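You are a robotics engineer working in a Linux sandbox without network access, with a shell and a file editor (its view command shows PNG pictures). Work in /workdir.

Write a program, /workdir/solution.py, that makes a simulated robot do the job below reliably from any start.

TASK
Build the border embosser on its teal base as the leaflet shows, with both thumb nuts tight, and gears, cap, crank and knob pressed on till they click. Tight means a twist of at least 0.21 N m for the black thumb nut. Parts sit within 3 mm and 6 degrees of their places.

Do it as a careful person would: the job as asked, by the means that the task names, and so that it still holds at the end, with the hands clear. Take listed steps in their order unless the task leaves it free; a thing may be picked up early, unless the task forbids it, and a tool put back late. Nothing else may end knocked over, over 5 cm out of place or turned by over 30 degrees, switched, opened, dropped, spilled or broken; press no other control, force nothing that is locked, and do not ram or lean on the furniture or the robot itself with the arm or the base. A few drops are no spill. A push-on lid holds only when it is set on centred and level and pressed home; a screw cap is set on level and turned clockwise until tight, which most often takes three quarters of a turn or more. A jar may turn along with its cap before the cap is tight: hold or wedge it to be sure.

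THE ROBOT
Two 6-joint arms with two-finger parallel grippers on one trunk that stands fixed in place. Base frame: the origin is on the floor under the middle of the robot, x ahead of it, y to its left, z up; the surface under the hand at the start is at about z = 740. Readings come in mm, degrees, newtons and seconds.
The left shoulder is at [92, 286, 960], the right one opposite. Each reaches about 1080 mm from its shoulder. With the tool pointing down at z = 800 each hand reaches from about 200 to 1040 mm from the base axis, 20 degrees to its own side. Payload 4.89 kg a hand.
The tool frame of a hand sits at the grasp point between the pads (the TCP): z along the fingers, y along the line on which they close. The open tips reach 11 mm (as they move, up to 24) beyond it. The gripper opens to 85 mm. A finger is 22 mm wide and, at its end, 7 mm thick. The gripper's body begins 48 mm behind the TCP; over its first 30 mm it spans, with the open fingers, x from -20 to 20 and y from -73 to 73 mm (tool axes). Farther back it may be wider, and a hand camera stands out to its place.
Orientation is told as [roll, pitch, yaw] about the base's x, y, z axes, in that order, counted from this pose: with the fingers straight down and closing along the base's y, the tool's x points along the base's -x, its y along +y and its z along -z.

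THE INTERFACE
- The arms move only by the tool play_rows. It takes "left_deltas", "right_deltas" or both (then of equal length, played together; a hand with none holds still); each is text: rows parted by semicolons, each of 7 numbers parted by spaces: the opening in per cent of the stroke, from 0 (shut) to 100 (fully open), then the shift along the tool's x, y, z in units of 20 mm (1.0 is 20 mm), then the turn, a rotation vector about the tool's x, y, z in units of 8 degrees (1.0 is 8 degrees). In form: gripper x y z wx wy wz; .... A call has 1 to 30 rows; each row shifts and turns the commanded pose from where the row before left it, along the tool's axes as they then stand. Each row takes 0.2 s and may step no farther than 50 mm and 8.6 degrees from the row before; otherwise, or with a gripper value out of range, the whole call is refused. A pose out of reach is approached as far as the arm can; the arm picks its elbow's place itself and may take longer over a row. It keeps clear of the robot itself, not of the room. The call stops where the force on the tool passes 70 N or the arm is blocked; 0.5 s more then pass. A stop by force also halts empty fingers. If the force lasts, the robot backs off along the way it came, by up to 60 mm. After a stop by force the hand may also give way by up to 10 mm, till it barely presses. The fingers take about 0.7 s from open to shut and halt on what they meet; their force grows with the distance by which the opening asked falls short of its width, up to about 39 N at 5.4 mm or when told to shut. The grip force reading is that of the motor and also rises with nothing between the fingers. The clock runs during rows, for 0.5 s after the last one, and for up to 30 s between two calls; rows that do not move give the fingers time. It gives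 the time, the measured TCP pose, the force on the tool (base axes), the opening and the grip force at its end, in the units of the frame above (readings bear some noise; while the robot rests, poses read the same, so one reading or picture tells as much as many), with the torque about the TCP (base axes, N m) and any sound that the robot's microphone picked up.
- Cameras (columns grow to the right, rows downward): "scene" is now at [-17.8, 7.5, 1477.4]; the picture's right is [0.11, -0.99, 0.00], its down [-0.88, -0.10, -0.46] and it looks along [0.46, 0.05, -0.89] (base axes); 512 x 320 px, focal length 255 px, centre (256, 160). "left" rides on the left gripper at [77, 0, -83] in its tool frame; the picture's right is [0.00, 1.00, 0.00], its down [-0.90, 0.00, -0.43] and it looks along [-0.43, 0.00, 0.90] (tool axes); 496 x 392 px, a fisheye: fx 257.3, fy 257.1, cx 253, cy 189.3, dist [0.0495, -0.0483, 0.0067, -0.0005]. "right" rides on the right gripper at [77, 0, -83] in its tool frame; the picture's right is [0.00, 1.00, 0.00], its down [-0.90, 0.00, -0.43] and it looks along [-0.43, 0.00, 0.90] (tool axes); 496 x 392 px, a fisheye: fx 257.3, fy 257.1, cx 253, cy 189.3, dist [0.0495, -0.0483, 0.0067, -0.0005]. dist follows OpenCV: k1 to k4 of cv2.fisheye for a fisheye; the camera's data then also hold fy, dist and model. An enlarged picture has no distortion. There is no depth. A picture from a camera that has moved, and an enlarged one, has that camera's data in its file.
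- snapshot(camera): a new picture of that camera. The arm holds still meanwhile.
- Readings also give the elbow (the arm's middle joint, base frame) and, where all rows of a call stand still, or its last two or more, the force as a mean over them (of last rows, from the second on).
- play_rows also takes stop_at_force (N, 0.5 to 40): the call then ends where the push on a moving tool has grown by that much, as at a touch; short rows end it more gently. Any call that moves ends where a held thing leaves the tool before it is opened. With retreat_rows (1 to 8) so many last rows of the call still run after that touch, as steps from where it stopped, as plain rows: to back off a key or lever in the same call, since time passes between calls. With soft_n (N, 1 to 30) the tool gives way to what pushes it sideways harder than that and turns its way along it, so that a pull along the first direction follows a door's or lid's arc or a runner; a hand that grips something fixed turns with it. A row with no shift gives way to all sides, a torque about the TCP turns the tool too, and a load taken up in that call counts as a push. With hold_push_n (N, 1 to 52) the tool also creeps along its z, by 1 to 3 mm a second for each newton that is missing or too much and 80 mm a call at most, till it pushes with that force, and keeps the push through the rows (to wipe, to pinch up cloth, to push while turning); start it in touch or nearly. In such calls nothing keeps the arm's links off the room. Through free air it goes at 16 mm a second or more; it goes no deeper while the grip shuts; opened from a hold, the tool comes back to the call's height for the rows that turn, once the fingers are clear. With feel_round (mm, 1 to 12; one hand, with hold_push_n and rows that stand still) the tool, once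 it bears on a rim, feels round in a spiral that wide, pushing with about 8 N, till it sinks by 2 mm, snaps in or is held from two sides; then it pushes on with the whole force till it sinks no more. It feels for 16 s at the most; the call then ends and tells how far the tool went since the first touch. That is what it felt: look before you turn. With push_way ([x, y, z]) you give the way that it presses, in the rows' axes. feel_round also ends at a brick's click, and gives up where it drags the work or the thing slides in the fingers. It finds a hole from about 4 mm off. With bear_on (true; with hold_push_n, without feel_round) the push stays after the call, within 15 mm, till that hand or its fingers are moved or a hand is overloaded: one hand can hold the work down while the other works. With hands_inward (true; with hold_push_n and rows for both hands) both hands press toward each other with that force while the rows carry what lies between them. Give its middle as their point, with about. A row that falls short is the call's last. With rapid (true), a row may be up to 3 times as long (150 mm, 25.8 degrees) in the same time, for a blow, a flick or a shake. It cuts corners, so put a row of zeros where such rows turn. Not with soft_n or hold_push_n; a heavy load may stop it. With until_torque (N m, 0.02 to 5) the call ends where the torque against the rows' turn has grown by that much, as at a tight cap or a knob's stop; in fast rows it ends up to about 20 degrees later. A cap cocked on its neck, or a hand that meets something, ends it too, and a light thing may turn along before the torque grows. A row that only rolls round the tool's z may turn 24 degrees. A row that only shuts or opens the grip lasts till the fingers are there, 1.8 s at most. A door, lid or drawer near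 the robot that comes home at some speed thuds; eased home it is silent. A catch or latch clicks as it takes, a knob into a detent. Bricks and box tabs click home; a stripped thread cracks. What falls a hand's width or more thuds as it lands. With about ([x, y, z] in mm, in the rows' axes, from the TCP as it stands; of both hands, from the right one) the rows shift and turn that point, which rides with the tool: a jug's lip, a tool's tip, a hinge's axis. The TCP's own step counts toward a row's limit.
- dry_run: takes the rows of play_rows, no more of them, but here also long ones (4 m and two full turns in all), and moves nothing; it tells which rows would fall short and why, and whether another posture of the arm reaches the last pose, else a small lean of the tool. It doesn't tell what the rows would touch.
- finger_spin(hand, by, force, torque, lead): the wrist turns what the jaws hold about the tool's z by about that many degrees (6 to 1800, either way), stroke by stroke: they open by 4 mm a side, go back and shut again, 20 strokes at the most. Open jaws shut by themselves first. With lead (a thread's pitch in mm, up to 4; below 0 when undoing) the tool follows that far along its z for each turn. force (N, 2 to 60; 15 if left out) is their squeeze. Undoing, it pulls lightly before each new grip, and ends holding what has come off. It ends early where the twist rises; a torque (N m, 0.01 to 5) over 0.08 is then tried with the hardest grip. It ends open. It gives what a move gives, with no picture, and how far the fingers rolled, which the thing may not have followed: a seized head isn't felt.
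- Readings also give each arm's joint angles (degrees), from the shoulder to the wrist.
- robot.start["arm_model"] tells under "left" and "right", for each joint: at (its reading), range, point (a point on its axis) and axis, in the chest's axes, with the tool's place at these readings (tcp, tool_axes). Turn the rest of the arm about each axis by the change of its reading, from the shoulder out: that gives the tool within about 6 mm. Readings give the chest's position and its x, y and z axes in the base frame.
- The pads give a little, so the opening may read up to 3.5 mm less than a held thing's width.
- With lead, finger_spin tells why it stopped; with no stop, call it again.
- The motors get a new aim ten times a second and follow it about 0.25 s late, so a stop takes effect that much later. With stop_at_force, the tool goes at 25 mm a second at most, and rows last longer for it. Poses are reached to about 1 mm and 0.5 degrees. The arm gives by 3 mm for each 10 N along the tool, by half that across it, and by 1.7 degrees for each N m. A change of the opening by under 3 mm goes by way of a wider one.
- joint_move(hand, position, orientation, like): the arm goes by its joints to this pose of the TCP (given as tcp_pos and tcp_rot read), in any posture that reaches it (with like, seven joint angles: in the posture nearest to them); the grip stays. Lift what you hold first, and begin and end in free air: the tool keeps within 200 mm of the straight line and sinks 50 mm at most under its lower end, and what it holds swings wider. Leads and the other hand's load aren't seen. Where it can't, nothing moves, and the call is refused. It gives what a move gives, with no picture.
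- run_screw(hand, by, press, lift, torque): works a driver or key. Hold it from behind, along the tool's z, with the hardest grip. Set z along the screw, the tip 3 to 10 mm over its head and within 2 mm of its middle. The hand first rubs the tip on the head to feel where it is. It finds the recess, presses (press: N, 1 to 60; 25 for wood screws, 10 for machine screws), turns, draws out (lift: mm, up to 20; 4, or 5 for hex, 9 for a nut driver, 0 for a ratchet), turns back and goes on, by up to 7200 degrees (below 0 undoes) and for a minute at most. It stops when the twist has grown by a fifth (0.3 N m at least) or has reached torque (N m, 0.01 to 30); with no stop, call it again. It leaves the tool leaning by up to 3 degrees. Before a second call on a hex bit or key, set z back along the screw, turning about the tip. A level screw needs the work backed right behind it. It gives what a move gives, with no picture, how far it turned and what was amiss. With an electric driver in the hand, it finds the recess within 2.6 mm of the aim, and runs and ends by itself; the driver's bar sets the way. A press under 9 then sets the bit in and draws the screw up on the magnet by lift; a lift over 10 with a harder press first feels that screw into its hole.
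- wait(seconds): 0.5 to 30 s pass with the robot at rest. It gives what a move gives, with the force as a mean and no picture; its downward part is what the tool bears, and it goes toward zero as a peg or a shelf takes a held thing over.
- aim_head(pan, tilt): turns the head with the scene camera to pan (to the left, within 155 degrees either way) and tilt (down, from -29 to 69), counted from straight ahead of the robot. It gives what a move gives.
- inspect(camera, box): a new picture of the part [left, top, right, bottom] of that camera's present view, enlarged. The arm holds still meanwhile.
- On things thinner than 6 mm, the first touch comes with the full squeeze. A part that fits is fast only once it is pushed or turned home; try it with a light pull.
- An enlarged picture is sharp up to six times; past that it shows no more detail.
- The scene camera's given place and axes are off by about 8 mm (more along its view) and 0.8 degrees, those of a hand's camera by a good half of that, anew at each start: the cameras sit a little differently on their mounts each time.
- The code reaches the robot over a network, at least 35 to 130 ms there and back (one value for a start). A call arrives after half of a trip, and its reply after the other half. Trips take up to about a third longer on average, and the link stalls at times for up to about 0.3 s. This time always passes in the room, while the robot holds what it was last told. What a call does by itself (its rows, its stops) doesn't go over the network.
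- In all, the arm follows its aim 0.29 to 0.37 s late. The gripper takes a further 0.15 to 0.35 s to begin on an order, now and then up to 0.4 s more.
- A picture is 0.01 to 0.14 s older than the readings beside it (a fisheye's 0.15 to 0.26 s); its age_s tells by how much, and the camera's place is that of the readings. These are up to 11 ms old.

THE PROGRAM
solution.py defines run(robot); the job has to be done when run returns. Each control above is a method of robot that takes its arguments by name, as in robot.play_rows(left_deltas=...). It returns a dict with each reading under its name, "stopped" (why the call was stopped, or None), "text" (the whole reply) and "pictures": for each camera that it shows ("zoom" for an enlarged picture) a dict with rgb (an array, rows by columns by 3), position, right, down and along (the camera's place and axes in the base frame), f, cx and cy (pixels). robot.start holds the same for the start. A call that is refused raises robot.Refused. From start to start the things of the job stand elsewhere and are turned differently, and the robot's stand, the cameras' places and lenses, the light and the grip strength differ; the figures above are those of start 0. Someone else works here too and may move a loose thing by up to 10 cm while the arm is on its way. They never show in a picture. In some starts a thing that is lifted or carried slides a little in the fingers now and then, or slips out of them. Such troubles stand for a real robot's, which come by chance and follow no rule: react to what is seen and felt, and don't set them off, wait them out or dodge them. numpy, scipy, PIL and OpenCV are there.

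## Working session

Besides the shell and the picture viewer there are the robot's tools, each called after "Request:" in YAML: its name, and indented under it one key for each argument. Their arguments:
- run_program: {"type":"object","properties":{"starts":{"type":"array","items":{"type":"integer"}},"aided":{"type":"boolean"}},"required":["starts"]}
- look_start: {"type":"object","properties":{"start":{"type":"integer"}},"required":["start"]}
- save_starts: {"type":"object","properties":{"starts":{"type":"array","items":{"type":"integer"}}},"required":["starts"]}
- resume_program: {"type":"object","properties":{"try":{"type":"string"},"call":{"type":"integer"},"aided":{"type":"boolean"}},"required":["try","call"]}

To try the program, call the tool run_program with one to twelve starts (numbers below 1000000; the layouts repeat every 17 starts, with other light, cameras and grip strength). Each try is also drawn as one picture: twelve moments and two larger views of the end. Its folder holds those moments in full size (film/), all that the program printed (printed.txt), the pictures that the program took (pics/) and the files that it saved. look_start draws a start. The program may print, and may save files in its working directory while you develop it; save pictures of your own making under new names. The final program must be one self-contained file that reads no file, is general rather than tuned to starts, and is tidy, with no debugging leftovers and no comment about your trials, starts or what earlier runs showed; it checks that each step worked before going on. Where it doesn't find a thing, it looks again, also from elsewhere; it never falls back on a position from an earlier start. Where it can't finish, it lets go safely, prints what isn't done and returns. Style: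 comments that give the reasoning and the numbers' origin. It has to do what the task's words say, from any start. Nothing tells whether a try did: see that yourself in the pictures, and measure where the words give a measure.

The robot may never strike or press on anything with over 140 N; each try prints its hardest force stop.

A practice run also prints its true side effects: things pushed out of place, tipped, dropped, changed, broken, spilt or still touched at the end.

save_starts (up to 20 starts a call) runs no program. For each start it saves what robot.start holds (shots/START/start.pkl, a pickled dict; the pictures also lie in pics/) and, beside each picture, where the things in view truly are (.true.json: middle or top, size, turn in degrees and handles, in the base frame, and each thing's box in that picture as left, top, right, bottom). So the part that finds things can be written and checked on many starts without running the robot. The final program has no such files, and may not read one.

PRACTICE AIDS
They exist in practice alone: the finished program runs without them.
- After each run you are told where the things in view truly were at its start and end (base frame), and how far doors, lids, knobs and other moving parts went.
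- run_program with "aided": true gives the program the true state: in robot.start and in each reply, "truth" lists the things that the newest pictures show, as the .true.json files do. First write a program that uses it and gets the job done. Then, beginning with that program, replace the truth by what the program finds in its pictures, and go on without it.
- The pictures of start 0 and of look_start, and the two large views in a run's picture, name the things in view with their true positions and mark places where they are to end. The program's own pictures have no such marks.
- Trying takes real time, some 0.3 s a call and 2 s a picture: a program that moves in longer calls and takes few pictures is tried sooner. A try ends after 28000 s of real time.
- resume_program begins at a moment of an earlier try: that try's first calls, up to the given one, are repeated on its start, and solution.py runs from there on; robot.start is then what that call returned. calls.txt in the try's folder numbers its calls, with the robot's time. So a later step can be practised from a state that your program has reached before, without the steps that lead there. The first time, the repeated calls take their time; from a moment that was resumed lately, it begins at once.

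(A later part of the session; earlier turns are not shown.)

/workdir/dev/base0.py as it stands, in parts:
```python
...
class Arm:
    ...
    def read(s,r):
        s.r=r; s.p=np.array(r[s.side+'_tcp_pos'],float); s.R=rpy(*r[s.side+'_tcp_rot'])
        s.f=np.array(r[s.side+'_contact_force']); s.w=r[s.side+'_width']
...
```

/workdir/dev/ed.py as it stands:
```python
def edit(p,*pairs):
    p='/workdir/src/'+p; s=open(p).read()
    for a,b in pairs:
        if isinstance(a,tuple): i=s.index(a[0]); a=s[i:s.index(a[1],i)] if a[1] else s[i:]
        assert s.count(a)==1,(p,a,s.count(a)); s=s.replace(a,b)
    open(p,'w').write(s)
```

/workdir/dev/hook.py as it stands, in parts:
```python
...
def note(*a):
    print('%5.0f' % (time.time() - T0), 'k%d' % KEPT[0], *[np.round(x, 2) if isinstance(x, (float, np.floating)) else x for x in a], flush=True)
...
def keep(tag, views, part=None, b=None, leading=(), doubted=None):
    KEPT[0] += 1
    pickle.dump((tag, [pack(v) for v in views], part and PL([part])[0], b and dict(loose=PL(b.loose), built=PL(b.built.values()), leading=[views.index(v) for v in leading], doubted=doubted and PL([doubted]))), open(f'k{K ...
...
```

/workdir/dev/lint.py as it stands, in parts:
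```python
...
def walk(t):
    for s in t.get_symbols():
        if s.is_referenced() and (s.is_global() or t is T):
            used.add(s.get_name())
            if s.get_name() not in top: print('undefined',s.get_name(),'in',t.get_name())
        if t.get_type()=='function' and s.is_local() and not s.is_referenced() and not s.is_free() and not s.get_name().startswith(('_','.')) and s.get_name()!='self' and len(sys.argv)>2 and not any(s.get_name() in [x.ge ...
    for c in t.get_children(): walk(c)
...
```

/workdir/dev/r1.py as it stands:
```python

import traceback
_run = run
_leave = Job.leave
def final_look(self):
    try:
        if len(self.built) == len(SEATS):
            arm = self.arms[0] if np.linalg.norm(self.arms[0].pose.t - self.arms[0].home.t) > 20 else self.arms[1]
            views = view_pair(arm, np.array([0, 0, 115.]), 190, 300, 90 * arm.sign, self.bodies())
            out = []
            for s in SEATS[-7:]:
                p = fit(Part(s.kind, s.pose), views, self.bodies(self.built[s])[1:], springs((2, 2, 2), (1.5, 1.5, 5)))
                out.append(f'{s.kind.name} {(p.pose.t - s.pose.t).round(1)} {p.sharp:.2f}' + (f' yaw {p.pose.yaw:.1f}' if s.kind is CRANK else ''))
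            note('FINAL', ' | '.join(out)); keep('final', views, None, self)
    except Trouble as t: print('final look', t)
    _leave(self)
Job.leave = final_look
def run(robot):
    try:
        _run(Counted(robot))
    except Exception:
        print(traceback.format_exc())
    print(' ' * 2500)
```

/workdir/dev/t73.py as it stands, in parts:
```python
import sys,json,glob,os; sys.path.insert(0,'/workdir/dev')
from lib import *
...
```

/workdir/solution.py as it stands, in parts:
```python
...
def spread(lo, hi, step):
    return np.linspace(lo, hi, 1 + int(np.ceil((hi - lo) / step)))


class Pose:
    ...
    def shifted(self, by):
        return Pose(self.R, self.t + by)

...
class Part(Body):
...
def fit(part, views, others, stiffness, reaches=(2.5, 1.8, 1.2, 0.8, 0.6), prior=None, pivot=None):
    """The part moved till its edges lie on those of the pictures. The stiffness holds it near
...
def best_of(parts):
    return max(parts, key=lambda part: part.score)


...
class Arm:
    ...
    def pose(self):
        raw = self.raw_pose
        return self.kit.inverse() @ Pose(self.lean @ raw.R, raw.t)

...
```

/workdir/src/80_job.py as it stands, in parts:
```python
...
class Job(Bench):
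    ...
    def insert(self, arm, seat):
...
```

```bash
cd /workdir && cat final.sh && ./final.sh && awk 'length>100' solution.py | wc -l; python3 dev/lint.py solution.py; wc -l solution.py; grep -n "note(\|keep(\|save_state\|open(\|pickle" solution.py; cat src/65_seats.py src/80_job.py | grep -v "^ *note(\|^ *keep(\|^ *save_state"
```

```text
#!/bin/bash
# final.sh [out]: the sources without the development lines
cd /workdir; cat src/*.py | grep -v '^ *\(note\|keep\|save_state\)(' | python -c "
import sys; sys.stdout.write(sys.stdin.read().rstrip() + '\n')" > ${1:-solution.py}
0
2749 solution.py
# ---------------------------------------------------------------------------------------------
# The leaflet
# ---------------------------------------------------------------------------------------------

class Seat:
    """Where a part belongs.

    gates: the heights above that place at which it has to find a hole or a rod, each with the
        kind of part that the rod belongs to if that can stand askew.
    width: of the grip by which it is put there, if that matters.
    slant: the most that the hand may lean then.
    top: for a part that clicks: how wide the fingers are and how high above the part's underside
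        they bear, if they have to press it from above.
    """

    def __init__(self, name, kind, place, gates, yaw=0, width=None, slant=0, top=None):
        self.name, self.kind, self.pose = name, kind, Pose(turn(yaw * Z), place)
        self.gates = [gate if isinstance(gate, tuple) else (gate, None) for gate in gates]
        self.entry = self.gates[0][0]
        self.width, self.slant, self.top = width, slant, top

    def ends(self, drop=1.5):
        """A little high: a part drops the last bit by itself if the fingertips land first."""
        return [pose.shifted(drop * Z) for pose in alike(self.kind, self.pose) if pose.tilt < 90]

    def holds(self, part):
        """Whether the part is seen well, and within about two thirds of the task's tolerances."""
        off = np.linalg.norm(part.pose.t - self.pose.t)
        return part.sharp > 0.55 and off < 2.2 and part.pose.tilt < 4

    @property
    def grasps(self):
        return [grasp for grasp in grasps(self.kind)
                if grasp.slant <= self.slant and self.width in (None, grasp.width)]


# The heights follow from the parts' sizes. Holes and slots in the base are 9 deep; a spacer adds
# 52, the bridge 10, a bush's flange 6, a gear 16 and the crank's hub 25.
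BRASS_TOP, BLACK_TOP = 19 + BRASS_ROLLER.shape.height, 19 + BLACK_ROLLER.shape.height
LEFT, RIGHT = SHAFT_Y, -SHAFT_Y
SEATS = [
    Seat("left bush in the base", BUSH, (0, LEFT, 18), [9]),
    Seat("right bush in the base", BUSH, (0, RIGHT, 18), [9]),
    Seat("far guide", GUIDE, (SLOT_X, 0, 18), [9], yaw=90),
    Seat("near guide", GUIDE, (-SLOT_X, 0, 18), [9], yaw=90),
    Seat("brass roller", BRASS_ROLLER, (0, LEFT, 19), [14], slant=60),
    Seat("black roller", BLACK_ROLLER, (0, RIGHT, 19), [14], slant=60),
    Seat("left spacer", SPACER, (0, POST_Y, 27), [POST_TOP - 27]),
    Seat("right spacer", SPACER, (0, -POST_Y, 27), [POST_TOP - 27]),
    Seat("bridge", BRIDGE, (0, 0, 79),
         [(BRASS_TOP - 79, BRASS_ROLLER), (BLACK_TOP - 79, BLACK_ROLLER), POST_TOP - 79]),
    Seat("left bush in the bridge", BUSH, (0, LEFT, 80), [(BRASS_TOP - 80, BRASS_ROLLER), 9]),
    Seat("right bush in the bridge", BUSH, (0, RIGHT, 80), [(BLACK_TOP - 80, BLACK_ROLLER), 9]),
    Seat("left thumb nut", NUT, (0, POST_Y, 89), [POST_TOP - 89]),
    Seat("right thumb nut", NUT, (0, -POST_Y, 89), [POST_TOP - 89]),
    Seat("orange gear", ORANGE_GEAR, (0, LEFT, 95.5), [BRASS_TOP - 95.5],
         width=17.6, top=(21, 10)),
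    Seat("yellow gear", YELLOW_GEAR, (0, RIGHT, 95.5), [BLACK_TOP - 95.5],
         width=17.6, top=(21, 10)),
    Seat("cap", CAP, (0, RIGHT, 112.5), [BLACK_TOP - 112.5], top=(0, 12)),
    Seat("crank", CRANK, (0, LEFT, 111), [BRASS_TOP - 111], yaw=-90, width=17.7, top=(0, 25)),
    Seat("knob", KNOB, (0, LEFT - PIN_X, 136), [(16, CRANK)], top=(0, 34.6))]


# ---------------------------------------------------------------------------------------------
# Putting the parts in their places
# ---------------------------------------------------------------------------------------------

THREAD_PITCH = 1.25  # M8
THREAD_START = 7.0  # a nut slips over its post's tip till it is this far above the bridge
# Tight is 0.21 N m. The wrist's reading is good to about 0.04, so the nuts get a good deal more.
NUT_TWIST = 0.3


class Job(Bench):
    def built_of(self, kind):
        return next(part for part in self.built.values() if part.kind is kind)

    def sight(self, arm, seat, hover):
        """How far off its place each rod stands. A roller leans in its bush till the second bush
        holds it, and the crank turns with its roller."""
        kinds = [kind for _, kind in seat.gates if kind]
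        offsets = {None: np.zeros(3)}
        if not kinds:
            return offsets
        # From here the camera looks past the load, nearly straight down on the rods.
        asides = [hover.shifted(hover.R @ (-50, side * 45, 0) + 10 * Z) for side in (1, -1)]
        for goal in sorted(asides, key=lambda pose: np.linalg.norm(pose.t - arm.pose.t)):
            if has_way(arm, goal, self.bodies()):
                travel(arm, goal, self.bodies())
                break
        for kind in kinds:
            rod = self.built_of(kind)
            tip = np.array([PIN_X if kind is CRANK else 0, 0, rod.shape.height])
            true = next(s.pose for s in SEATS if s.kind is kind)
            view = arm.look(true(tip) - 15 * Z, 100)
            others = self.bodies(rod)[1:] + [Part(arm.load.kind, arm.pose @ arm.load.pose)]
            if kind is CRANK:
                turns = [a * Z for a in range(-24, 25, 3)]
                stiffness = springs((0.5, 0.5, 0.5), (0.4, 0.4, 10))
            else:
                turns = [(a, b, 0) for a in (-1.5, 0, 1.5) for b in (-1.5, 0, 1.5)]
                stiffness = springs((0.3, 0.3, 0.3), (2, 2, 1))
            seen = best_of([fit(Part(kind, true.turned(by, true(8 * Z))), [view], others, stiffness,
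                                (1.8, 1.2, 0.8, 0.6), true, 8 * Z) for by in turns])
            offsets[kind] = (seen.pose(tip) - true(tip)) * (1, 1, 0) * (seen.sharp > 0.4)
        return offsets

    def choose_end(self, arm, seat):
        """The part's pose in the seat that suits the hand best, as the part now sits in it."""
        grasp, face = held(arm), face_of(arm.grasp.grip)
        hold, meant = (extent(g.contact(face)) for g in (grasp, arm.grasp))
        if hold >= min(0.4 * meant, 9) and grasp.slant <= seat.slant + 8:
            # The hand may have gripped deeper than planned, by its own error of about 1 mm.
            for drop in (1.5, 3):
                end, cost = best_end(arm, grasp, seat.ends(drop), self.bodies(), seat.entry + 6)
                if np.isfinite(cost):
                    return end.shifted(-drop * Z)
        raise Trouble(f"the {seat.kind.name} has slid too far in the fingers")

    def hover(self, arm, seat):
        """Holds the part above its seat. Gives the tool's pose in the seat, and the offsets."""
        def above(end):
            return (end @ held(arm).tool).shifted((seat.entry + 22) * Z)

        end = self.choose_end(arm, seat)
        offsets = self.sight(arm, seat, above(end))
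        for _ in range(3):
            travel(arm, above(end).shifted(offsets[seat.gates[0][1]]), self.bodies())
            if not self.check_load(arm):
                break
            end = self.choose_end(arm, seat)
        return end @ held(arm).tool, offsets

    def wiggle(self, arm):
        """Turns the gear by 8 degrees at a time while pushing, till its teeth find their gaps."""
        top = arm.pose.t[2]
        for way in (1, 1, -1, -1, -1, 1):
            axis = (arm.pose @ arm.load.pose).t
            arm.push(4, [arm.pose.turned(way * angle * Z, axis) for angle in (2, 4, 6, 8)])
            if arm.pose.t[2] < top - 2:
                return

    def lower(self, arm, seat, tool, offsets, attempt):
        """Lowers the part through its gates till it bears, or till it sticks at one of them."""
        def height():
            return arm.pose.t[2] - tool.t[2]

        def down_to(z, step, force):
            # Straight down from where the hand is aimed, giving way to what pushes it sideways.
            at = arm.aimed_at + 0.1 * arm.force * (1, 1, 0)
            goal = Pose(tool.R, (at[0], at[1], tool.t[2] + z))
            return arm.line(goal, step=step, stop_at_force=force)

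        for gate, rod in seat.gates:
            goal = tool.shifted(offsets[rod] + min(gate + 3, height()) * Z)
            if arm.line(goal, step=3, stop_at_force=7) and height() > gate + 3.5:
                return
            arm.settle(goal, 0.6, (1, 1, 0))
            if down_to(gate - 4, 1, 5) and height() > gate - 2.5:
                # A loose rod only leans along with the feeling, so it is first sighted again.
                if rod and rod is not CRANK and attempt < 2:
                    return
                arm.push(8, feel_round=3)
                if height() > gate - 2.5:
                    return
        bottom = THREAD_START if seat.kind is NUT else 0
        for _ in range(3):
            if height() < bottom + 12 or not down_to(bottom + 9, 4, 8):
                down_to(bottom - 2.5, 1.2, 6)
            if height() < bottom + 2.5 or arm.clicked:
                break
            if seat.kind is YELLOW_GEAR:
                self.wiggle(arm)
                tool = Pose(arm.pose.R, tool.t)

    def seated(self, arm, seat):
        """Whether the part in the hand is seen to be down in its seat."""
        self.check_load(arm, pushed=True)
        pose = arm.pose @ arm.load.pose
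        off = pose.t - seat.pose.t - (THREAD_START if seat.kind is NUT else 0) * Z
        return (np.linalg.norm(off[:2]) < (12 if seat.kind is KNOB else 3.5) and abs(off[2]) < 3.5
                and min(pose.tilt, 180 - pose.tilt) < 8)

    def insert(self, arm, seat):
        for attempt in range(4):
            tool, offsets = self.hover(arm, seat)
            arm.clicked = False
            self.lower(arm, seat, tool, offsets, attempt)
            if arm.clicked and seat.top or self.seated(arm, seat):
                return
            self.lift_out(arm, seat)
        raise Trouble(f"the {seat.name} does not go in")

    def lift_out(self, arm, seat):
        rise = seat.pose.t[2] + seat.entry + 22 - (arm.pose @ arm.load.pose).t[2]
        start = arm.pose
        # A harder pull would lift the base along with the part.
        if arm.line(start.shifted(max(rise, 10) * Z), step=5, stop_at_force=10):
            if width_fits(arm, arm.grasp):
                arm.line(start, step=3, stop_at_force=15)
            self.let_go(arm)
            self.withdraw(arm)
            raise Trouble(f"the {seat.name} does not come out")
        arm.play([], rest=3)

    def press(self, arm, seat):
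        """Presses harder and harder, and gives whether the part has clicked. The pads hold about
        20 N by friction; if that is too little, the fingertips press on the part's top."""
        place = (arm.pose @ arm.load.pose).t
        for force in (9, 13, 17):
            if not arm.clicked:
                arm.push(force)
        if arm.clicked:
            return True
        width, height = seat.top
        self.let_go(arm)
        tool = Pose(tool_axes(tool_yaw(arm.pose)), place + (height - 0.5 + tip_depth(width)) * Z)
        arm.line(tool.shifted(7 * Z), step=6)
        arm.set_fingers(width)
        arm.line(tool.shifted(-5 * Z), step=1, stop_at_force=5)
        for force in (15, 25, 35):
            if not arm.clicked:
                arm.push(force)
        return arm.clicked

    def spin(self, arm, by, torque):
        lead = np.sign(by) * THREAD_PITCH
        reply = arm.call("finger_spin", hand=arm.side, by=by, lead=lead, torque=torque)
        arm.opening = arm.width
        return reply

    def tighten(self, arm, seat):
        """Runs the nut down. Gives how far it went till it was tight, or None if it never was."""
        arm.push(4)
        arm.load, width, run_down = None, arm.grasp.width, 0
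        for _ in range(5):
            reply = self.spin(arm, 1800, NUT_TWIST)
            run_down += THREAD_PITCH * reply["fingers rolled"] / 360
            if "rose to the torque" in reply["text"]:
                return run_down
            # The hand may lag behind the nut, so its tips are set anew to the rim's lower edge.
            if arm.width < width + 4:
                arm.set_fingers(width + 8)
            height = max(THREAD_START - run_down, 0) + 6 + tip_depth(width)
            tool = Pose(tool_axes(tool_yaw(arm.pose)), seat.pose.t + height * Z)
            arm.line(tool, step=2, stop_at_force=4)
        return None

    def straighten_crank(self, arm, seat):
        """With the knob in the hand, turns the crank back to where the leaflet shows it."""
        off = (arm.pose @ arm.load.pose).t - seat.pose.t
        if abs(off[0]) > 1:
            arm.line(arm.pose.shifted(-off * (1, 1, 0)), step=1, rest=1, stop_at_force=8)

    def fit_over_seat(self, seat, views, up_to):
        """The part as it best fits the pictures anywhere up to this far above its seat."""
        others, stiffness = self.bodies(*self.loose)[1:], springs((0.5, 0.5, 3), (1.5, 1.5, 5))
        seen = best_of([fit(Part(seat.kind, seat.pose.shifted(z * Z)), views, others, stiffness)
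                        for z in spread(0, up_to, 3)])
        return seen

    def see_in_seat(self, arm, seat):
        """Whether the part is seen in its seat; if not at once, then from two more sides."""
        part = Part(seat.kind, seat.pose)
        size = 2 * part.shape.reach + 40
        views = [arm.look(part.centre, size)]
        if seat.holds(self.fit_over_seat(seat, views, 9)):
            return True
        views += view_pair(arm, part.centre, size, 240, tool_yaw(arm.pose), self.bodies() + [part])
        return seat.holds(self.fit_over_seat(seat, views, 9))

    def find_fallen(self, seat):
        """A part that was dropped may have fallen into its seat, onto its rod or on top of what
        is built, where loose parts are not looked for. Gives it, if so."""
        kind, top = seat.kind, Part(seat.kind, seat.pose.shifted(seat.entry * Z))
        size = 2 * kind.shape.reach + seat.entry + 30
        views = self.views_of(top.centre - 8 * Z, size, 260, self.bodies() + [top])
        found = [self.fit_over_seat(seat, views, seat.entry)]
        # Nothing can sink below its seat.
        found = [p for p in found if p.pose.t[2] > seat.pose.t[2] - 2.2 and convincing(p, 0.55)]
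        missing = sum(p.kind is kind for p in self.loose) < self.needed[kind]
        if missing and kind is not BRIDGE and not any(p.sharp > 0.8 for p in found):
            middle = (seat.pose.t[2] + 10) * Z
            wide = self.views_of(middle, 220, 330, self.bodies() + [UNKNOWN_PARTS])
            for group in filter(None, (views, wide)):
                found += search_aloft(kind, group, self.bodies())
            found = [p for p in found if convincing(judge(p, views + wide, self.bodies()[1:]))]
        if not found:
            return None
        part = max(found, key=lambda p: p.score * p.sharp)
        self.loose = [p for p in self.loose if not p.overlaps(part)]
        return part

    def retrieve(self, seat, part):
        """Lifts a fallen part off what is built. Gives the arm, if it holds it fit for the seat."""
        self.loose.append(part)
        plan = self.plan_for(seat, [part])
        if not plan:
            return self.nudge(part)
        self.grip(plan)
        self.take_out(plan.arm, seat)
        if plan.direct:
            return plan.arm
        self.put_aside(plan.arm)
        return None

    def grip_again(self, arm, seat, tool, load):
        """Grips a part where it was let go."""
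        travel(arm, backed(tool, HOVER), self.bodies() + [Part(seat.kind, tool @ load.pose)],
               opening=arm.grasp.width + 2 * RELEASE_PLAY)
        arm.line(tool, step=3, stop_at_force=4)
        arm.set_fingers(0)
        arm.load = load

    def take_out(self, arm, seat):
        off = (arm.pose @ arm.load.pose).t - seat.pose.t
        threaded = seat.kind is NUT and np.linalg.norm(off[:2]) < 4 and off[2] < THREAD_START + 2
        for _ in range(5 if threaded else 0):
            if self.spin(arm, -1800, 2 * NUT_TWIST)["stopped"]:
                break
        arm.set_fingers(0)
        self.lift_out(arm, seat)
        self.check_load(arm, pushed=True)

    def is_fast(self, arm):
        """Whether the part stands a light pull. A roller has about 1 mm of end play."""
        tool = arm.pose
        fast = arm.line(tool.shifted(5 * Z), step=0.5, stop_at_force=3) and arm.force[2] < -1.5
        if fast:
            arm.line(tool, rest=1)
        return fast

    def build(self, seat, again):
        fallen = again and self.find_fallen(seat)
        if fallen and seat.holds(fallen) and not seat.top and seat.kind is not NUT:
            return
        arm = fallen and self.retrieve(seat, fallen) or self.fetch(seat)
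        for _ in range(3):
            self.insert(arm, seat)
            tool, load = arm.pose, arm.load
            run_down = self.tighten(arm, seat) if seat.kind is NUT else None
            if seat.top and self.press(arm, seat) and seat.kind is KNOB and arm.load:
                self.straighten_crank(arm, seat)
            if arm.load:
                self.let_go(arm)
            self.withdraw(arm)
            # A click proves more than a picture, and so does a nut that got tight just after its
            # full way down; a cocked one jams at once.
            if seat.top and arm.clicked or run_down and abs(run_down - THREAD_START) < 1.5:
                return
            seen = (run_down or seat.kind is not NUT) and self.see_in_seat(arm, seat)
            if seen and not seat.top:
                return
            if seat.kind is NUT:
                raise Trouble(f"the {seat.name} is not tight on the bridge")
            self.grip_again(arm, seat, tool, load)
            # The click may have gone unheard.
            if seen and self.is_fast(arm):
                self.let_go(arm)
                self.withdraw(arm)
                return
            self.take_out(arm, seat)
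        raise Trouble(f"the {seat.name} does not stay in")

    def free_hands(self):
        """Lays down what a hand still holds. Gives the places where the hands were at work."""
        spots = []
        for arm in self.arms:
            if np.linalg.norm(arm.pose.t - arm.home.t) < 20:
                continue
            spots.append(arm.pose.t)
            if arm.load and width_fits(arm, arm.grasp):
                try:
                    self.put_aside(arm)
                except Trouble as trouble:
                    print(f"It is set down where it is: {trouble}")
                    part = Part(arm.load.kind, arm.pose @ arm.load.pose)
                    drop = part.lowest - ground(part.centre) - 2
                    self.set_down(arm, arm.pose.shifted(-drop * Z))
            else:
                arm.load = None
                if gaps_along(arm, [arm.pose], STROKE, self.bodies())[0] < 25:
                    arm.set_fingers(min(arm.width + 2 * RELEASE_PLAY, STROKE))
                    self.withdraw(arm)
        return spots

    def see_through(self, seat):
        """Tries a step till it works. A part that two full searches have not found is gone."""
        searches = 0
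        for attempt in range(7):
            try:
                for spot in self.free_hands() if attempt else []:
                    self.look_round(spot)
                if attempt:
                    self.check_base()
                return self.build(seat, attempt > 0)
            except Trouble as trouble:
                print(f"{seat.name}: {trouble}")
                searches += isinstance(trouble, NotFound)
                if searches == 2:
                    break
        raise Trouble(f"the {seat.name} could not be put in")

    def work(self):
        self.get_bearings()
        for seat in SEATS:
            for arm in self.arms:
                arm.misses.clear()
            self.see_through(seat)
            self.built[seat] = Part(seat.kind, seat.pose)

    def leave(self):
        self.free_hands()
        for arm in self.arms:
            park(arm, self.bodies())


def run(robot):
    job = Job(robot)
    # Whatever ends the work, the hands are still emptied and drawn back.
    for step in (job.work, job.leave):
        try:
            step()
        except Exception as trouble:
            print(f"Stopped: {trouble}.")
    missing = [seat.name for seat in SEATS if seat not in job.built]
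    print(f"Not done: {', '.join(missing)}." if missing else "The embosser is built.")
```

```bash
cd /workdir && python3 - <<'EOF'
import ast
t=ast.parse(open('solution.py').read())
for f in ast.walk(t):
    if isinstance(f,ast.FunctionDef):
        b=f.body
        if len(b)>1 and isinstance(b[-1],ast.Return) and isinstance(b[-1].value,ast.Name) and isinstance(b[-2],ast.Assign) and getattr(b[-2].targets[0],'id',None)==b[-1].value.id: print('assign+return',f.name)
        st={n.id for n in ast.walk(f) if isinstance(n,ast.Name) and isinstance(n.ctx,ast.Store)}
        ld={n.id for n in ast.walk(f) if isinstance(n,ast.Name) and isinstance(n.ctx,ast.Load)}
        if st-ld-{'_'}: print('unused',f.name,st-ld-{'_'})
        a={x.arg for x in f.args.args}-ld-{'self'}
        if a: print('unused arg',f.name,a)
EOF
sed -n '/def fit_over_seat/,/return seen/p' src/80_job.py; grep -v "^ *note(\|^ *keep(" src/40_arm.py; grep -n -i "start[s ]\|trial\|earlier\|run [0-9]\|debug" solution.py | grep "#\|\"\"\"" 
```

```text
unused arg hides {'shrink'}
assign+return fit_over_seat
    def fit_over_seat(self, seat, views, up_to):
        """The part as it best fits the pictures anywhere up to this far above its seat."""
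        others, stiffness = self.bodies(*self.loose)[1:], springs((0.5, 0.5, 3), (1.5, 1.5, 5))
        seen = best_of([fit(Part(seat.kind, seat.pose.shifted(z * Z)), views, others, stiffness)
                        for z in spread(0, up_to, 3)])
        note("  in seat", seen.pose.t - seat.pose.t, seen.pose.tilt, seen.sharp, seen.coloured, seen.score)
        keep("seat", views, seen, self)
        return seen
# ---------------------------------------------------------------------------------------------
# The arms
# ---------------------------------------------------------------------------------------------

DOWN = np.diag([-1.0, 1.0, -1.0])  # the tool's axes at roll, pitch and yaw 0
STROKE = 85.0
LINK_BALLS = 25  # so many of the balls that cover an arm lie behind its hand
CAMERA = Pose(turn(-25.56 * Y) @ turn(90 * Z), (77, 0, -83))  # as given, in the tool's frame
PLATE = Shape([box(-135, 145, -550, 550, -215, -178)], step=300)  # bears the arms; from the chest


def tool_axes(yaw, pitch=0.0, roll=0.0):
    return Rotation.from_euler("xyz", [roll, pitch, yaw], degrees=True).as_matrix() @ DOWN


def tool_yaw(tool):
    return Rotation.from_matrix(tool.R @ DOWN).as_euler("xyz", degrees=True)[2]


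def tip_depth(width):
    """How far the tips reach beyond the TCP: they swing on 57 mm links, 11 mm when open."""
    return 24.2 - 57.15 + np.sqrt(57.15 ** 2 - (width / 2 - 6) ** 2)


def finger_bodies(tool, width):
    """The fingers, as far as they can block the hand camera's view."""
    tip, solids = tip_depth(width), []
    for side in (1, -1):
        for x, inner, outer, z0, z1 in ((11.5, -0.2, 7.5, -38, 0.3), (9, 0, 14, -38, -6),
                                        (20, -1, 34, -75, -37)):
            y0, y1 = sorted(side * (width / 2 + y) for y in (inner, outer))
            solids.append(box(-x, x, y0, y1, tip + z0, tip + z1, outline=False))
    return [Body(Shape(solids), tool)]


def hand_balls(width, fine):
    """Balls (x, y, z, radius) in the tool's frame that cover the gripper at this opening."""
    tip, half = tip_depth(width), width / 2
    balls = [(0, 0, z, 39) for z in (-125, -150, -175)]
    balls += [(-42, 0, -94, 22), (-42, 0, -110, 22), (81, 0, -99, 23), (52, 0, -113, 10)]
    balls += [(0, y, z, 24) for y, z in ((0, -70), (20, -85), (-20, -85))]
    elbow = np.array([66 + 0.11 * width, -68 - 0.0025 * width ** 2])
    for side in (1, -1):
        knuckle = np.array([half + 16, tip - 52])
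        for share in (0, 0.33, 0.66, 1):
            y, z = knuckle + share * (elbow - (10, 0) - knuckle)
            balls += [(x, side * y, z, 13) for x in (-8, 8)]
        balls += [(x, side * (half + 6), tip - 46, 8) for x in (-9, 9)]
        if not fine:
            # The fingers may shut before they set off, so the room between them counts as well.
            balls += [(x, side * (half + 6), tip - z, 9) for x in (-4, 4) for z in (6, 18, 30)]
            balls += [(0, side * y, tip_depth(2 * y) - 10, 12) for y in np.arange(7, half, 14)]
            continue
        for y in (1.5, 5.5):
            rim = [(x, 1.5) for x in (-7, -3.5, 0, 3.5, 7)] + [(x, 2.6) for x in (-8.9, 8.9)]
            rim += [(x, z) for x in (-9.5, 9.5) for z in (5, 9, 13, 18, 23, 29, 35)]
            balls += [(x, side * (half + y), tip - z, 1.5) for x, z in rim]
        balls += [(x, side * (half + 3.5), tip - z, 3.5) for x in (-4, 4)
                  for z in (6, 12, 19, 26, 33)]
        balls += [(x, side * (half + 10), tip - z, 3.7) for x in (-4.5, 0, 4.5)
                  for z in (10, 15, 21, 27, 34)]
    return np.array(balls, float)


def clearance(points, radii, bodies, enough=30.0):
    """For each row of balls, the least gap to any of the bodies, counted up to enough."""
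    rows, flat = len(points), points.reshape(-1, 3)
    radii = np.broadcast_to(radii, points.shape[:2]).ravel()
    gaps = np.full(len(flat), enough)
    low, high = flat.min(0), flat.max(0)
    for body in bodies:
        corners = body.pose(body.shape.hull)
        lo, hi = corners.min(0) - enough, corners.max(0) + enough
        if (lo > high + radii.max()).any() or (hi < low - radii.max()).any():
            continue
        near = np.flatnonzero((np.maximum(lo - flat, flat - hi).max(1) < radii))
        if len(near):
            gap = body.shape.distance(body.pose.local(flat[near])) - radii[near]
            gaps[near] = np.minimum(gaps[near], gap)
    return gaps.reshape(rows, -1).min(1)


def stacked(poses):
    return np.array([p.R for p in poses]), np.array([p.t for p in poses])


def placed(poses, points):
    R, t = stacked(poses)
    return np.einsum("nij,mj->nmi", R, points) + t[:, None]


def blend(a, b, step, angle, long_way=False):
    """Poses from a (left out) to b. Roll, pitch and yaw change evenly, so that the tool never
    tilts farther than at either end."""
    start, end = (Rotation.from_matrix(p.R @ DOWN).as_euler("xyz", degrees=True) for p in (a, b))
    change = wrap(end - start)
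    if long_way:
        change[2] -= 360 * np.sign(change[2])
    n = max(1, int(np.ceil(max(np.linalg.norm(b.t - a.t) / step, abs(change).sum() / angle))))
    shares = np.arange(1, n + 1)[:, None] / n
    turns = Rotation.from_euler("xyz", start + shares * change, degrees=True).as_matrix() @ DOWN
    return [Pose(R, t) for R, t in zip(turns, a.t + shares * (b.t - a.t))]


class Arm:
    # Links, from the robot's arm model: upper arm, forearm, the wrist's offset to the side,
    # its second link, and from there to the TCP.
    UPPER, FORE, SIDE, WRIST, TOOL = 425.0, 392.2, 134.0, 100.0, 242.0

    def __init__(self, robot, side):
        self.robot, self.side, self.sign = robot, side, 1 if side == "left" else -1
        self.reply = robot.start
        self.chest = np.array(robot.start["chest position"])
        self.root = self.chest + robot.start["arm_model"][side]["point"][0]
        self.other = None
        self.aim = None  # the commanded place of the TCP, if it is known
        self.opening = STROKE
        self.load = None  # the part in the hand, in the tool's frame
        self.grasp = None  # how it was meant to be held
        self.misses = []  # the tool's poses that it has failed in, each with what a new try costs
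        self.clicked = False
        self.kit = Pose()  # the kit's frame in this arm's readings
        self.lean = np.eye(3)  # the readings' error in orientation
        self.mount = np.zeros(6)  # the error of the camera's mount: shift and turn
        self.bias = np.zeros(3)  # the TCP as it reads, less where the camera's data put it
        self.gain = np.ones(3)  # takes out the camera's colour cast

    def reading(self, name):
        return np.array(self.reply[f"{self.side}_{name}"], float)

    @property
    def raw_pose(self):
        roll, pitch, yaw = self.reading("tcp_rot")
        return Pose(tool_axes(yaw, pitch, roll), self.reading("tcp_pos"))

    @property
    def pose(self):
        raw = self.raw_pose
        return self.kit.inverse() @ Pose(self.lean @ raw.R, raw.t)

    @property
    def aimed_at(self):
        """Where the next rows count from. The hand stops at random some 0.5 mm from its aim, so
        the aim is kept track of, and drawn only part of the way to where the hand is."""
        at = self.pose.t
        if self.aim is None or np.linalg.norm(self.aim - at) > 3:
            return at
        return at + 0.7 * (self.aim - at)

    @property
    def home(self):
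        """Where it waits while the other arm works: high above its own side. The forearm
        stands 130 mm farther out than the hand, and has to keep off the wall."""
        x, y, z = self.kit.local(self.root + (390, self.sign * 20, 200))
        return Pose(self.kit.R.T @ DOWN, (x, max(y, TABLE[2] + 180), z))

    @property
    def width(self):
        return float(self.reading("width"))

    @property
    def force(self):
        return self.reading("contact_force") @ self.kit.R

    def posture(self, poses):
        """For each tool pose: whether the arm takes it well within its joints' ranges, the
        wrist's roll, and balls that cover the links."""
        R, t = stacked(poses)
        root, z = self.kit.local(self.root), R[:, :, 2]
        wrist = t - self.TOOL * z - root
        far = np.maximum(np.hypot(wrist[:, 0], wrist[:, 1]), self.SIDE + 1)
        swing = np.arctan2(wrist[:, 1], wrist[:, 0]) + self.sign * np.arcsin(self.SIDE / far)
        out = np.stack([np.cos(swing), np.sin(swing), 0 * swing], 1)
        across = np.cross(Z, out)
        link = np.cross(z, across)
        bend = np.linalg.norm(link, axis=1)
        link = unit(link)
        end = wrist - self.WRIST * link
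        r, h = (end * out).sum(1), end[:, 2]
        cosine = (r * r + h * h - self.UPPER ** 2 - self.FORE ** 2) / (2 * self.UPPER * self.FORE)
        fold = np.arccos(np.clip(cosine, -1, 1))
        lift = np.arctan2(r, h) - np.arctan2(self.FORE * np.sin(fold),
                                             self.UPPER + self.FORE * cosine)
        pitch = np.degrees(lift + fold + np.arctan2(link[:, 2], (link * out).sum(1)))
        roll = np.degrees(np.arctan2((R[:, :, 0] * np.cross(z, link)).sum(1),
                                     -(R[:, :, 0] * link).sum(1)))
        # The ranges of the arm model, less a margin; near bend 0 the wrist would whirl round.
        fine = ((np.degrees(fold) > 15) & (np.degrees(fold) < 157) & (np.degrees(lift) > -85)
                & (pitch > -55) & (pitch < 260) & (abs(roll) < 168) & (bend > 0.4) & (r > 60))
        elbow = self.UPPER * (np.sin(lift)[:, None] * out + np.cos(lift)[:, None] * Z)
        inward = -self.sign * across
        first = end - (self.SIDE - 7) * inward
        balls = [(0 * out, 70), (70 * inward, 65), (elbow + 20 * inward, 60)]
        balls += [(s * elbow + 138 * inward, 60 + 6 * abs(2 * s - 1)) for s in np.linspace(0, 1, 7)]
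        balls += [(elbow + 7 * inward + s * (first - elbow - 7 * inward), 48)
                  for s in np.linspace(0, 1, 8)]
        balls += [(first + 60 * inward, 46), (end, 46), (end - 20 * link, 44),
                  (wrist - 50 * link, 44), (wrist, 46), (wrist - 20 * z, 44), (wrist + 40 * z, 41)]
        return (fine, roll, np.stack([b[0] for b in balls], 1) + root,
                np.array([b[1] for b in balls], float))

    def balls(self, poses, width, fine=False):
        """Whether each pose is in reach, the wrist's roll, and balls for the links and hand."""
        ok, roll, links, radii = self.posture(poses)
        hand = hand_balls(width, fine)
        return (ok, roll, np.concatenate([links, placed(poses, hand[:, :3])], 1),
                np.concatenate([radii, hand[:, 3]]))

    def reachable(self, poses, width=STROKE):
        """For each pose: whether it is in reach and clear of the walls and of the robot itself, the
        wrist's roll, and the gap to the robot itself. The robot keeps 20 mm off its own body; the
        balls are true to about 5 mm."""
        ok, roll, points, radii = self.balls(poses, width)
        _, _, others, other_radii = self.other.balls([self.other.home], STROKE)
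        pillar = self.kit.local(self.chest + [(-70, 0, z) for z in range(-180, 600, 60)])
        others = np.concatenate([others[0], pillar])
        other_radii = np.concatenate([other_radii, np.full(len(pillar), 75)])
        squares = (points ** 2).sum(2)[..., None] - 2 * points @ others.T + (others ** 2).sum(1)
        # The first ten balls are the shoulder and the upper arm; the wrist begins at the 20th.
        own = np.linalg.norm(points[:, 20:, None] - points[:, None, :10], axis=3)
        plate = Body(PLATE, self.kit.inverse() @ Pose(t=self.chest))
        gap = np.min([(np.sqrt(np.maximum(squares, 0)) - radii[:, None] - other_radii).min((1, 2)),
                      (own - radii[20:, None] - radii[:10]).min((1, 2)),
                      clearance(points[:, 10:], radii[10:], [plate], 40) - 7], 0)
        # The table stands in a corner, with walls along its right and its far edge.
        x, y, z = np.moveaxis(points, -1, 0)
        room = np.min([y - TABLE[2], TABLE[1] - x, np.maximum(SHELF_X - x, SHELF_Z - z)], 0)
        return ok & (gap > 18) & ((room - radii).min(1) > 15), roll, gap

    def missed(self, pose, stopped=None):
        """A pose that has failed is tried last; one in which a link met something, never."""
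        self.misses.append((pose, np.inf if stopped and "blocked" in stopped else 2.0))

    def listen(self, reply):
        """A part snaps as it goes home, and pops as it comes off. Any reply may tell of it."""
        for line in reply["text"].splitlines():
            if line.startswith("heard"):
                snapped = self.clicked or "snap" in line or "click" in line
                self.clicked = snapped and "pop" not in line
        return reply

    def call(self, control, **arguments):
        try:
            reply = getattr(self.robot, control)(**arguments)
        except self.robot.Refused as refusal:
            raise Trouble(f"{control} was refused: {refusal}") from None
        self.reply = self.other.reply = self.listen(reply)
        self.aim = None
        return reply

    def rows(self, path):
        """The argument that takes the hand through these poses."""
        grip = 100 * np.clip(self.opening / STROKE, 0, 1)
        steps = [a.inverse() @ b for a, b in zip([Pose(self.pose.R, self.aimed_at), *path], path)]
        rows = [(grip, *step.t / 20, *turn_vector(step.R) / 8) for step in steps]
        return {f"{self.side}_deltas": "; ".join(" ".join(f"{v:.5f}" for v in r) for r in rows)}

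    def would_follow(self, path):
        """Asks the robot itself. Its dry run takes 30 rows, but they may be long."""
        try:
            reply = self.robot.dry_run(**self.rows(path[::-1][::len(path) // 30 + 1][::-1]))
        except self.robot.Refused:
            return False
        return "fall short" not in self.listen(reply)["text"]

    def play(self, path, rest=0, **options):
        """Plays the poses as rows, then rest rows that stand still. Gives why it stopped."""
        aim = path[-1].t if path else self.aim
        path = [*path, *[path[-1] if path else Pose(self.pose.R, self.aimed_at)] * rest]
        for first in range(0, len(path), 30):
            if first and np.linalg.norm(self.pose.t - path[first - 1].t) > 10:
                return "it fell short"
            reply = self.call("play_rows", **self.rows(path[first:first + 30]), **options)
            if reply["stopped"]:
                return reply["stopped"]
        if not options.keys() & {"hold_push_n", "soft_n"}:
            self.aim = aim
        return None

    def line(self, goal, rest=0, step=45, **options):
        return self.play(blend(self.pose, goal, step, 8.4), rest, **options)

    def push(self, force, path=(), **options):
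        """Presses straight down with this force, while the hand stands or follows the path."""
        return self.play(path, rest=0 if path else 3, hold_push_n=force,
                         push_way=[float(v) for v in -self.pose.R[2]], **options)

    def settle(self, goal, within, axes=(1, 1, 1)):
        """Makes up for the error with which the hand has stopped, along these axes."""
        for _ in range(3):
            if np.linalg.norm((self.pose.t - goal.t) * axes) > within:
                self.aim = None
                self.line(goal, rest=1)

    def set_fingers(self, opening):
        """The first row lasts till the fingers are there; the second lets them come to rest."""
        self.opening = opening
        self.play([], rest=1)
        self.play([], rest=1)

    def camera_pose(self, picture, raw):
        """Where the hand camera truly was, in the kit's frame."""
        tool = self.lean @ raw.R
        axes = tool @ turn(self.mount[3:]) @ raw.R.T @ given_axes(picture)
        tcp = picture["position"] - raw.R @ CAMERA.t + self.bias
        return self.kit.inverse() @ Pose(axes, tcp + tool @ (CAMERA.t + self.mount[:3]))

    def aimed(self, target, R, distance, off_axis=(0, 0)):
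        """The tool's pose from which the camera sees target at these angles right and down."""
        way = CAMERA.R @ unit([*np.tan(np.radians(off_axis)), 1])
        return Pose(R, target - R @ (CAMERA.t + self.mount[:3] + distance * way))

    def look(self, target, size):
        """An enlarged picture, about size mm wide at the target."""
        lens = self.robot.start["pictures"][self.side]
        x, y, z = (self.pose @ CAMERA.shifted(self.mount[:3])).local(target)
        off = np.arctan2(np.hypot(x, y), z)
        middle = (lens["cx"], lens["cy"]) + lens["f"] * off * unit([x, y])
        limit = np.array(lens["rgb"].shape[1::-1])
        half = np.clip(lens["f"] * np.arctan(size / 2 / np.linalg.norm([x, y, z])), 30, 150)
        middle = np.clip(middle, 40, limit - 40)
        lo, hi = np.maximum(middle - half, 0), np.minimum(middle + half, limit)
        reply = self.robot.inspect(camera=self.side, box=[*map(float, lo), *map(float, hi)])
        picture, raw = self.listen(reply)["pictures"]["zoom"], self.raw_pose
        view = View(picture, self.camera_pose(picture, raw), self.gain,
                    finger_bodies(self.pose, self.width))
        view.picture, view.raw = picture, raw
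        return view


246:BRIDGE_START = Pose(t=(-130, 0, 19))  # on its two rests on the board
2391:THREAD_START = 7.0  # a nut slips over its post's tip till it is this far above the bridge
```

```bash
cd /workdir && cat > tmp/e.py <<'EOF'
import sys; sys.path.insert(0,'/workdir/dev')
from ed import edit
edit('80_job.py',
('''        seen = best_of([fit(Part(seat.kind, seat.pose.shifted(z * Z)), views, others, stiffness)
                        for z in spread(0, up_to, 3)])
        note("  in seat", seen.pose.t - seat.pose.t, seen.pose.tilt, seen.sharp, seen.coloured, seen.score)
        keep("seat", views, seen, self)
        return seen
''','''        return best_of([fit(Part(seat.kind, seat.pose.shifted(z * Z)), views, others, stiffness)
                        for z in spread(0, up_to, 3)])
'''))
EOF
python3 tmp/e.py && cat >> dev/hook.py <<'EOF'
_fos = Job.fit_over_seat
def _fos2(self, seat, views, up_to):
    seen = _fos(self, seat, views, up_to)
    note("  in seat", seen.pose.t - seat.pose.t, seen.pose.tilt, seen.sharp, seen.coloured, seen.score)
    keep("seat", views, seen, self)
    return seen
Job.fit_over_seat = _fos2
EOF
./build.sh dev/r1.py && ./final.sh && python3 -c "import ast;ast.parse(open('solution.py').read())" && python3 dev/lint.py solution.py; md5sum solution.py; cp solution.py tmp/final_v1.py
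```

```text
e6da70a926af90c737ad1d14b1b26a24  solution.py
```

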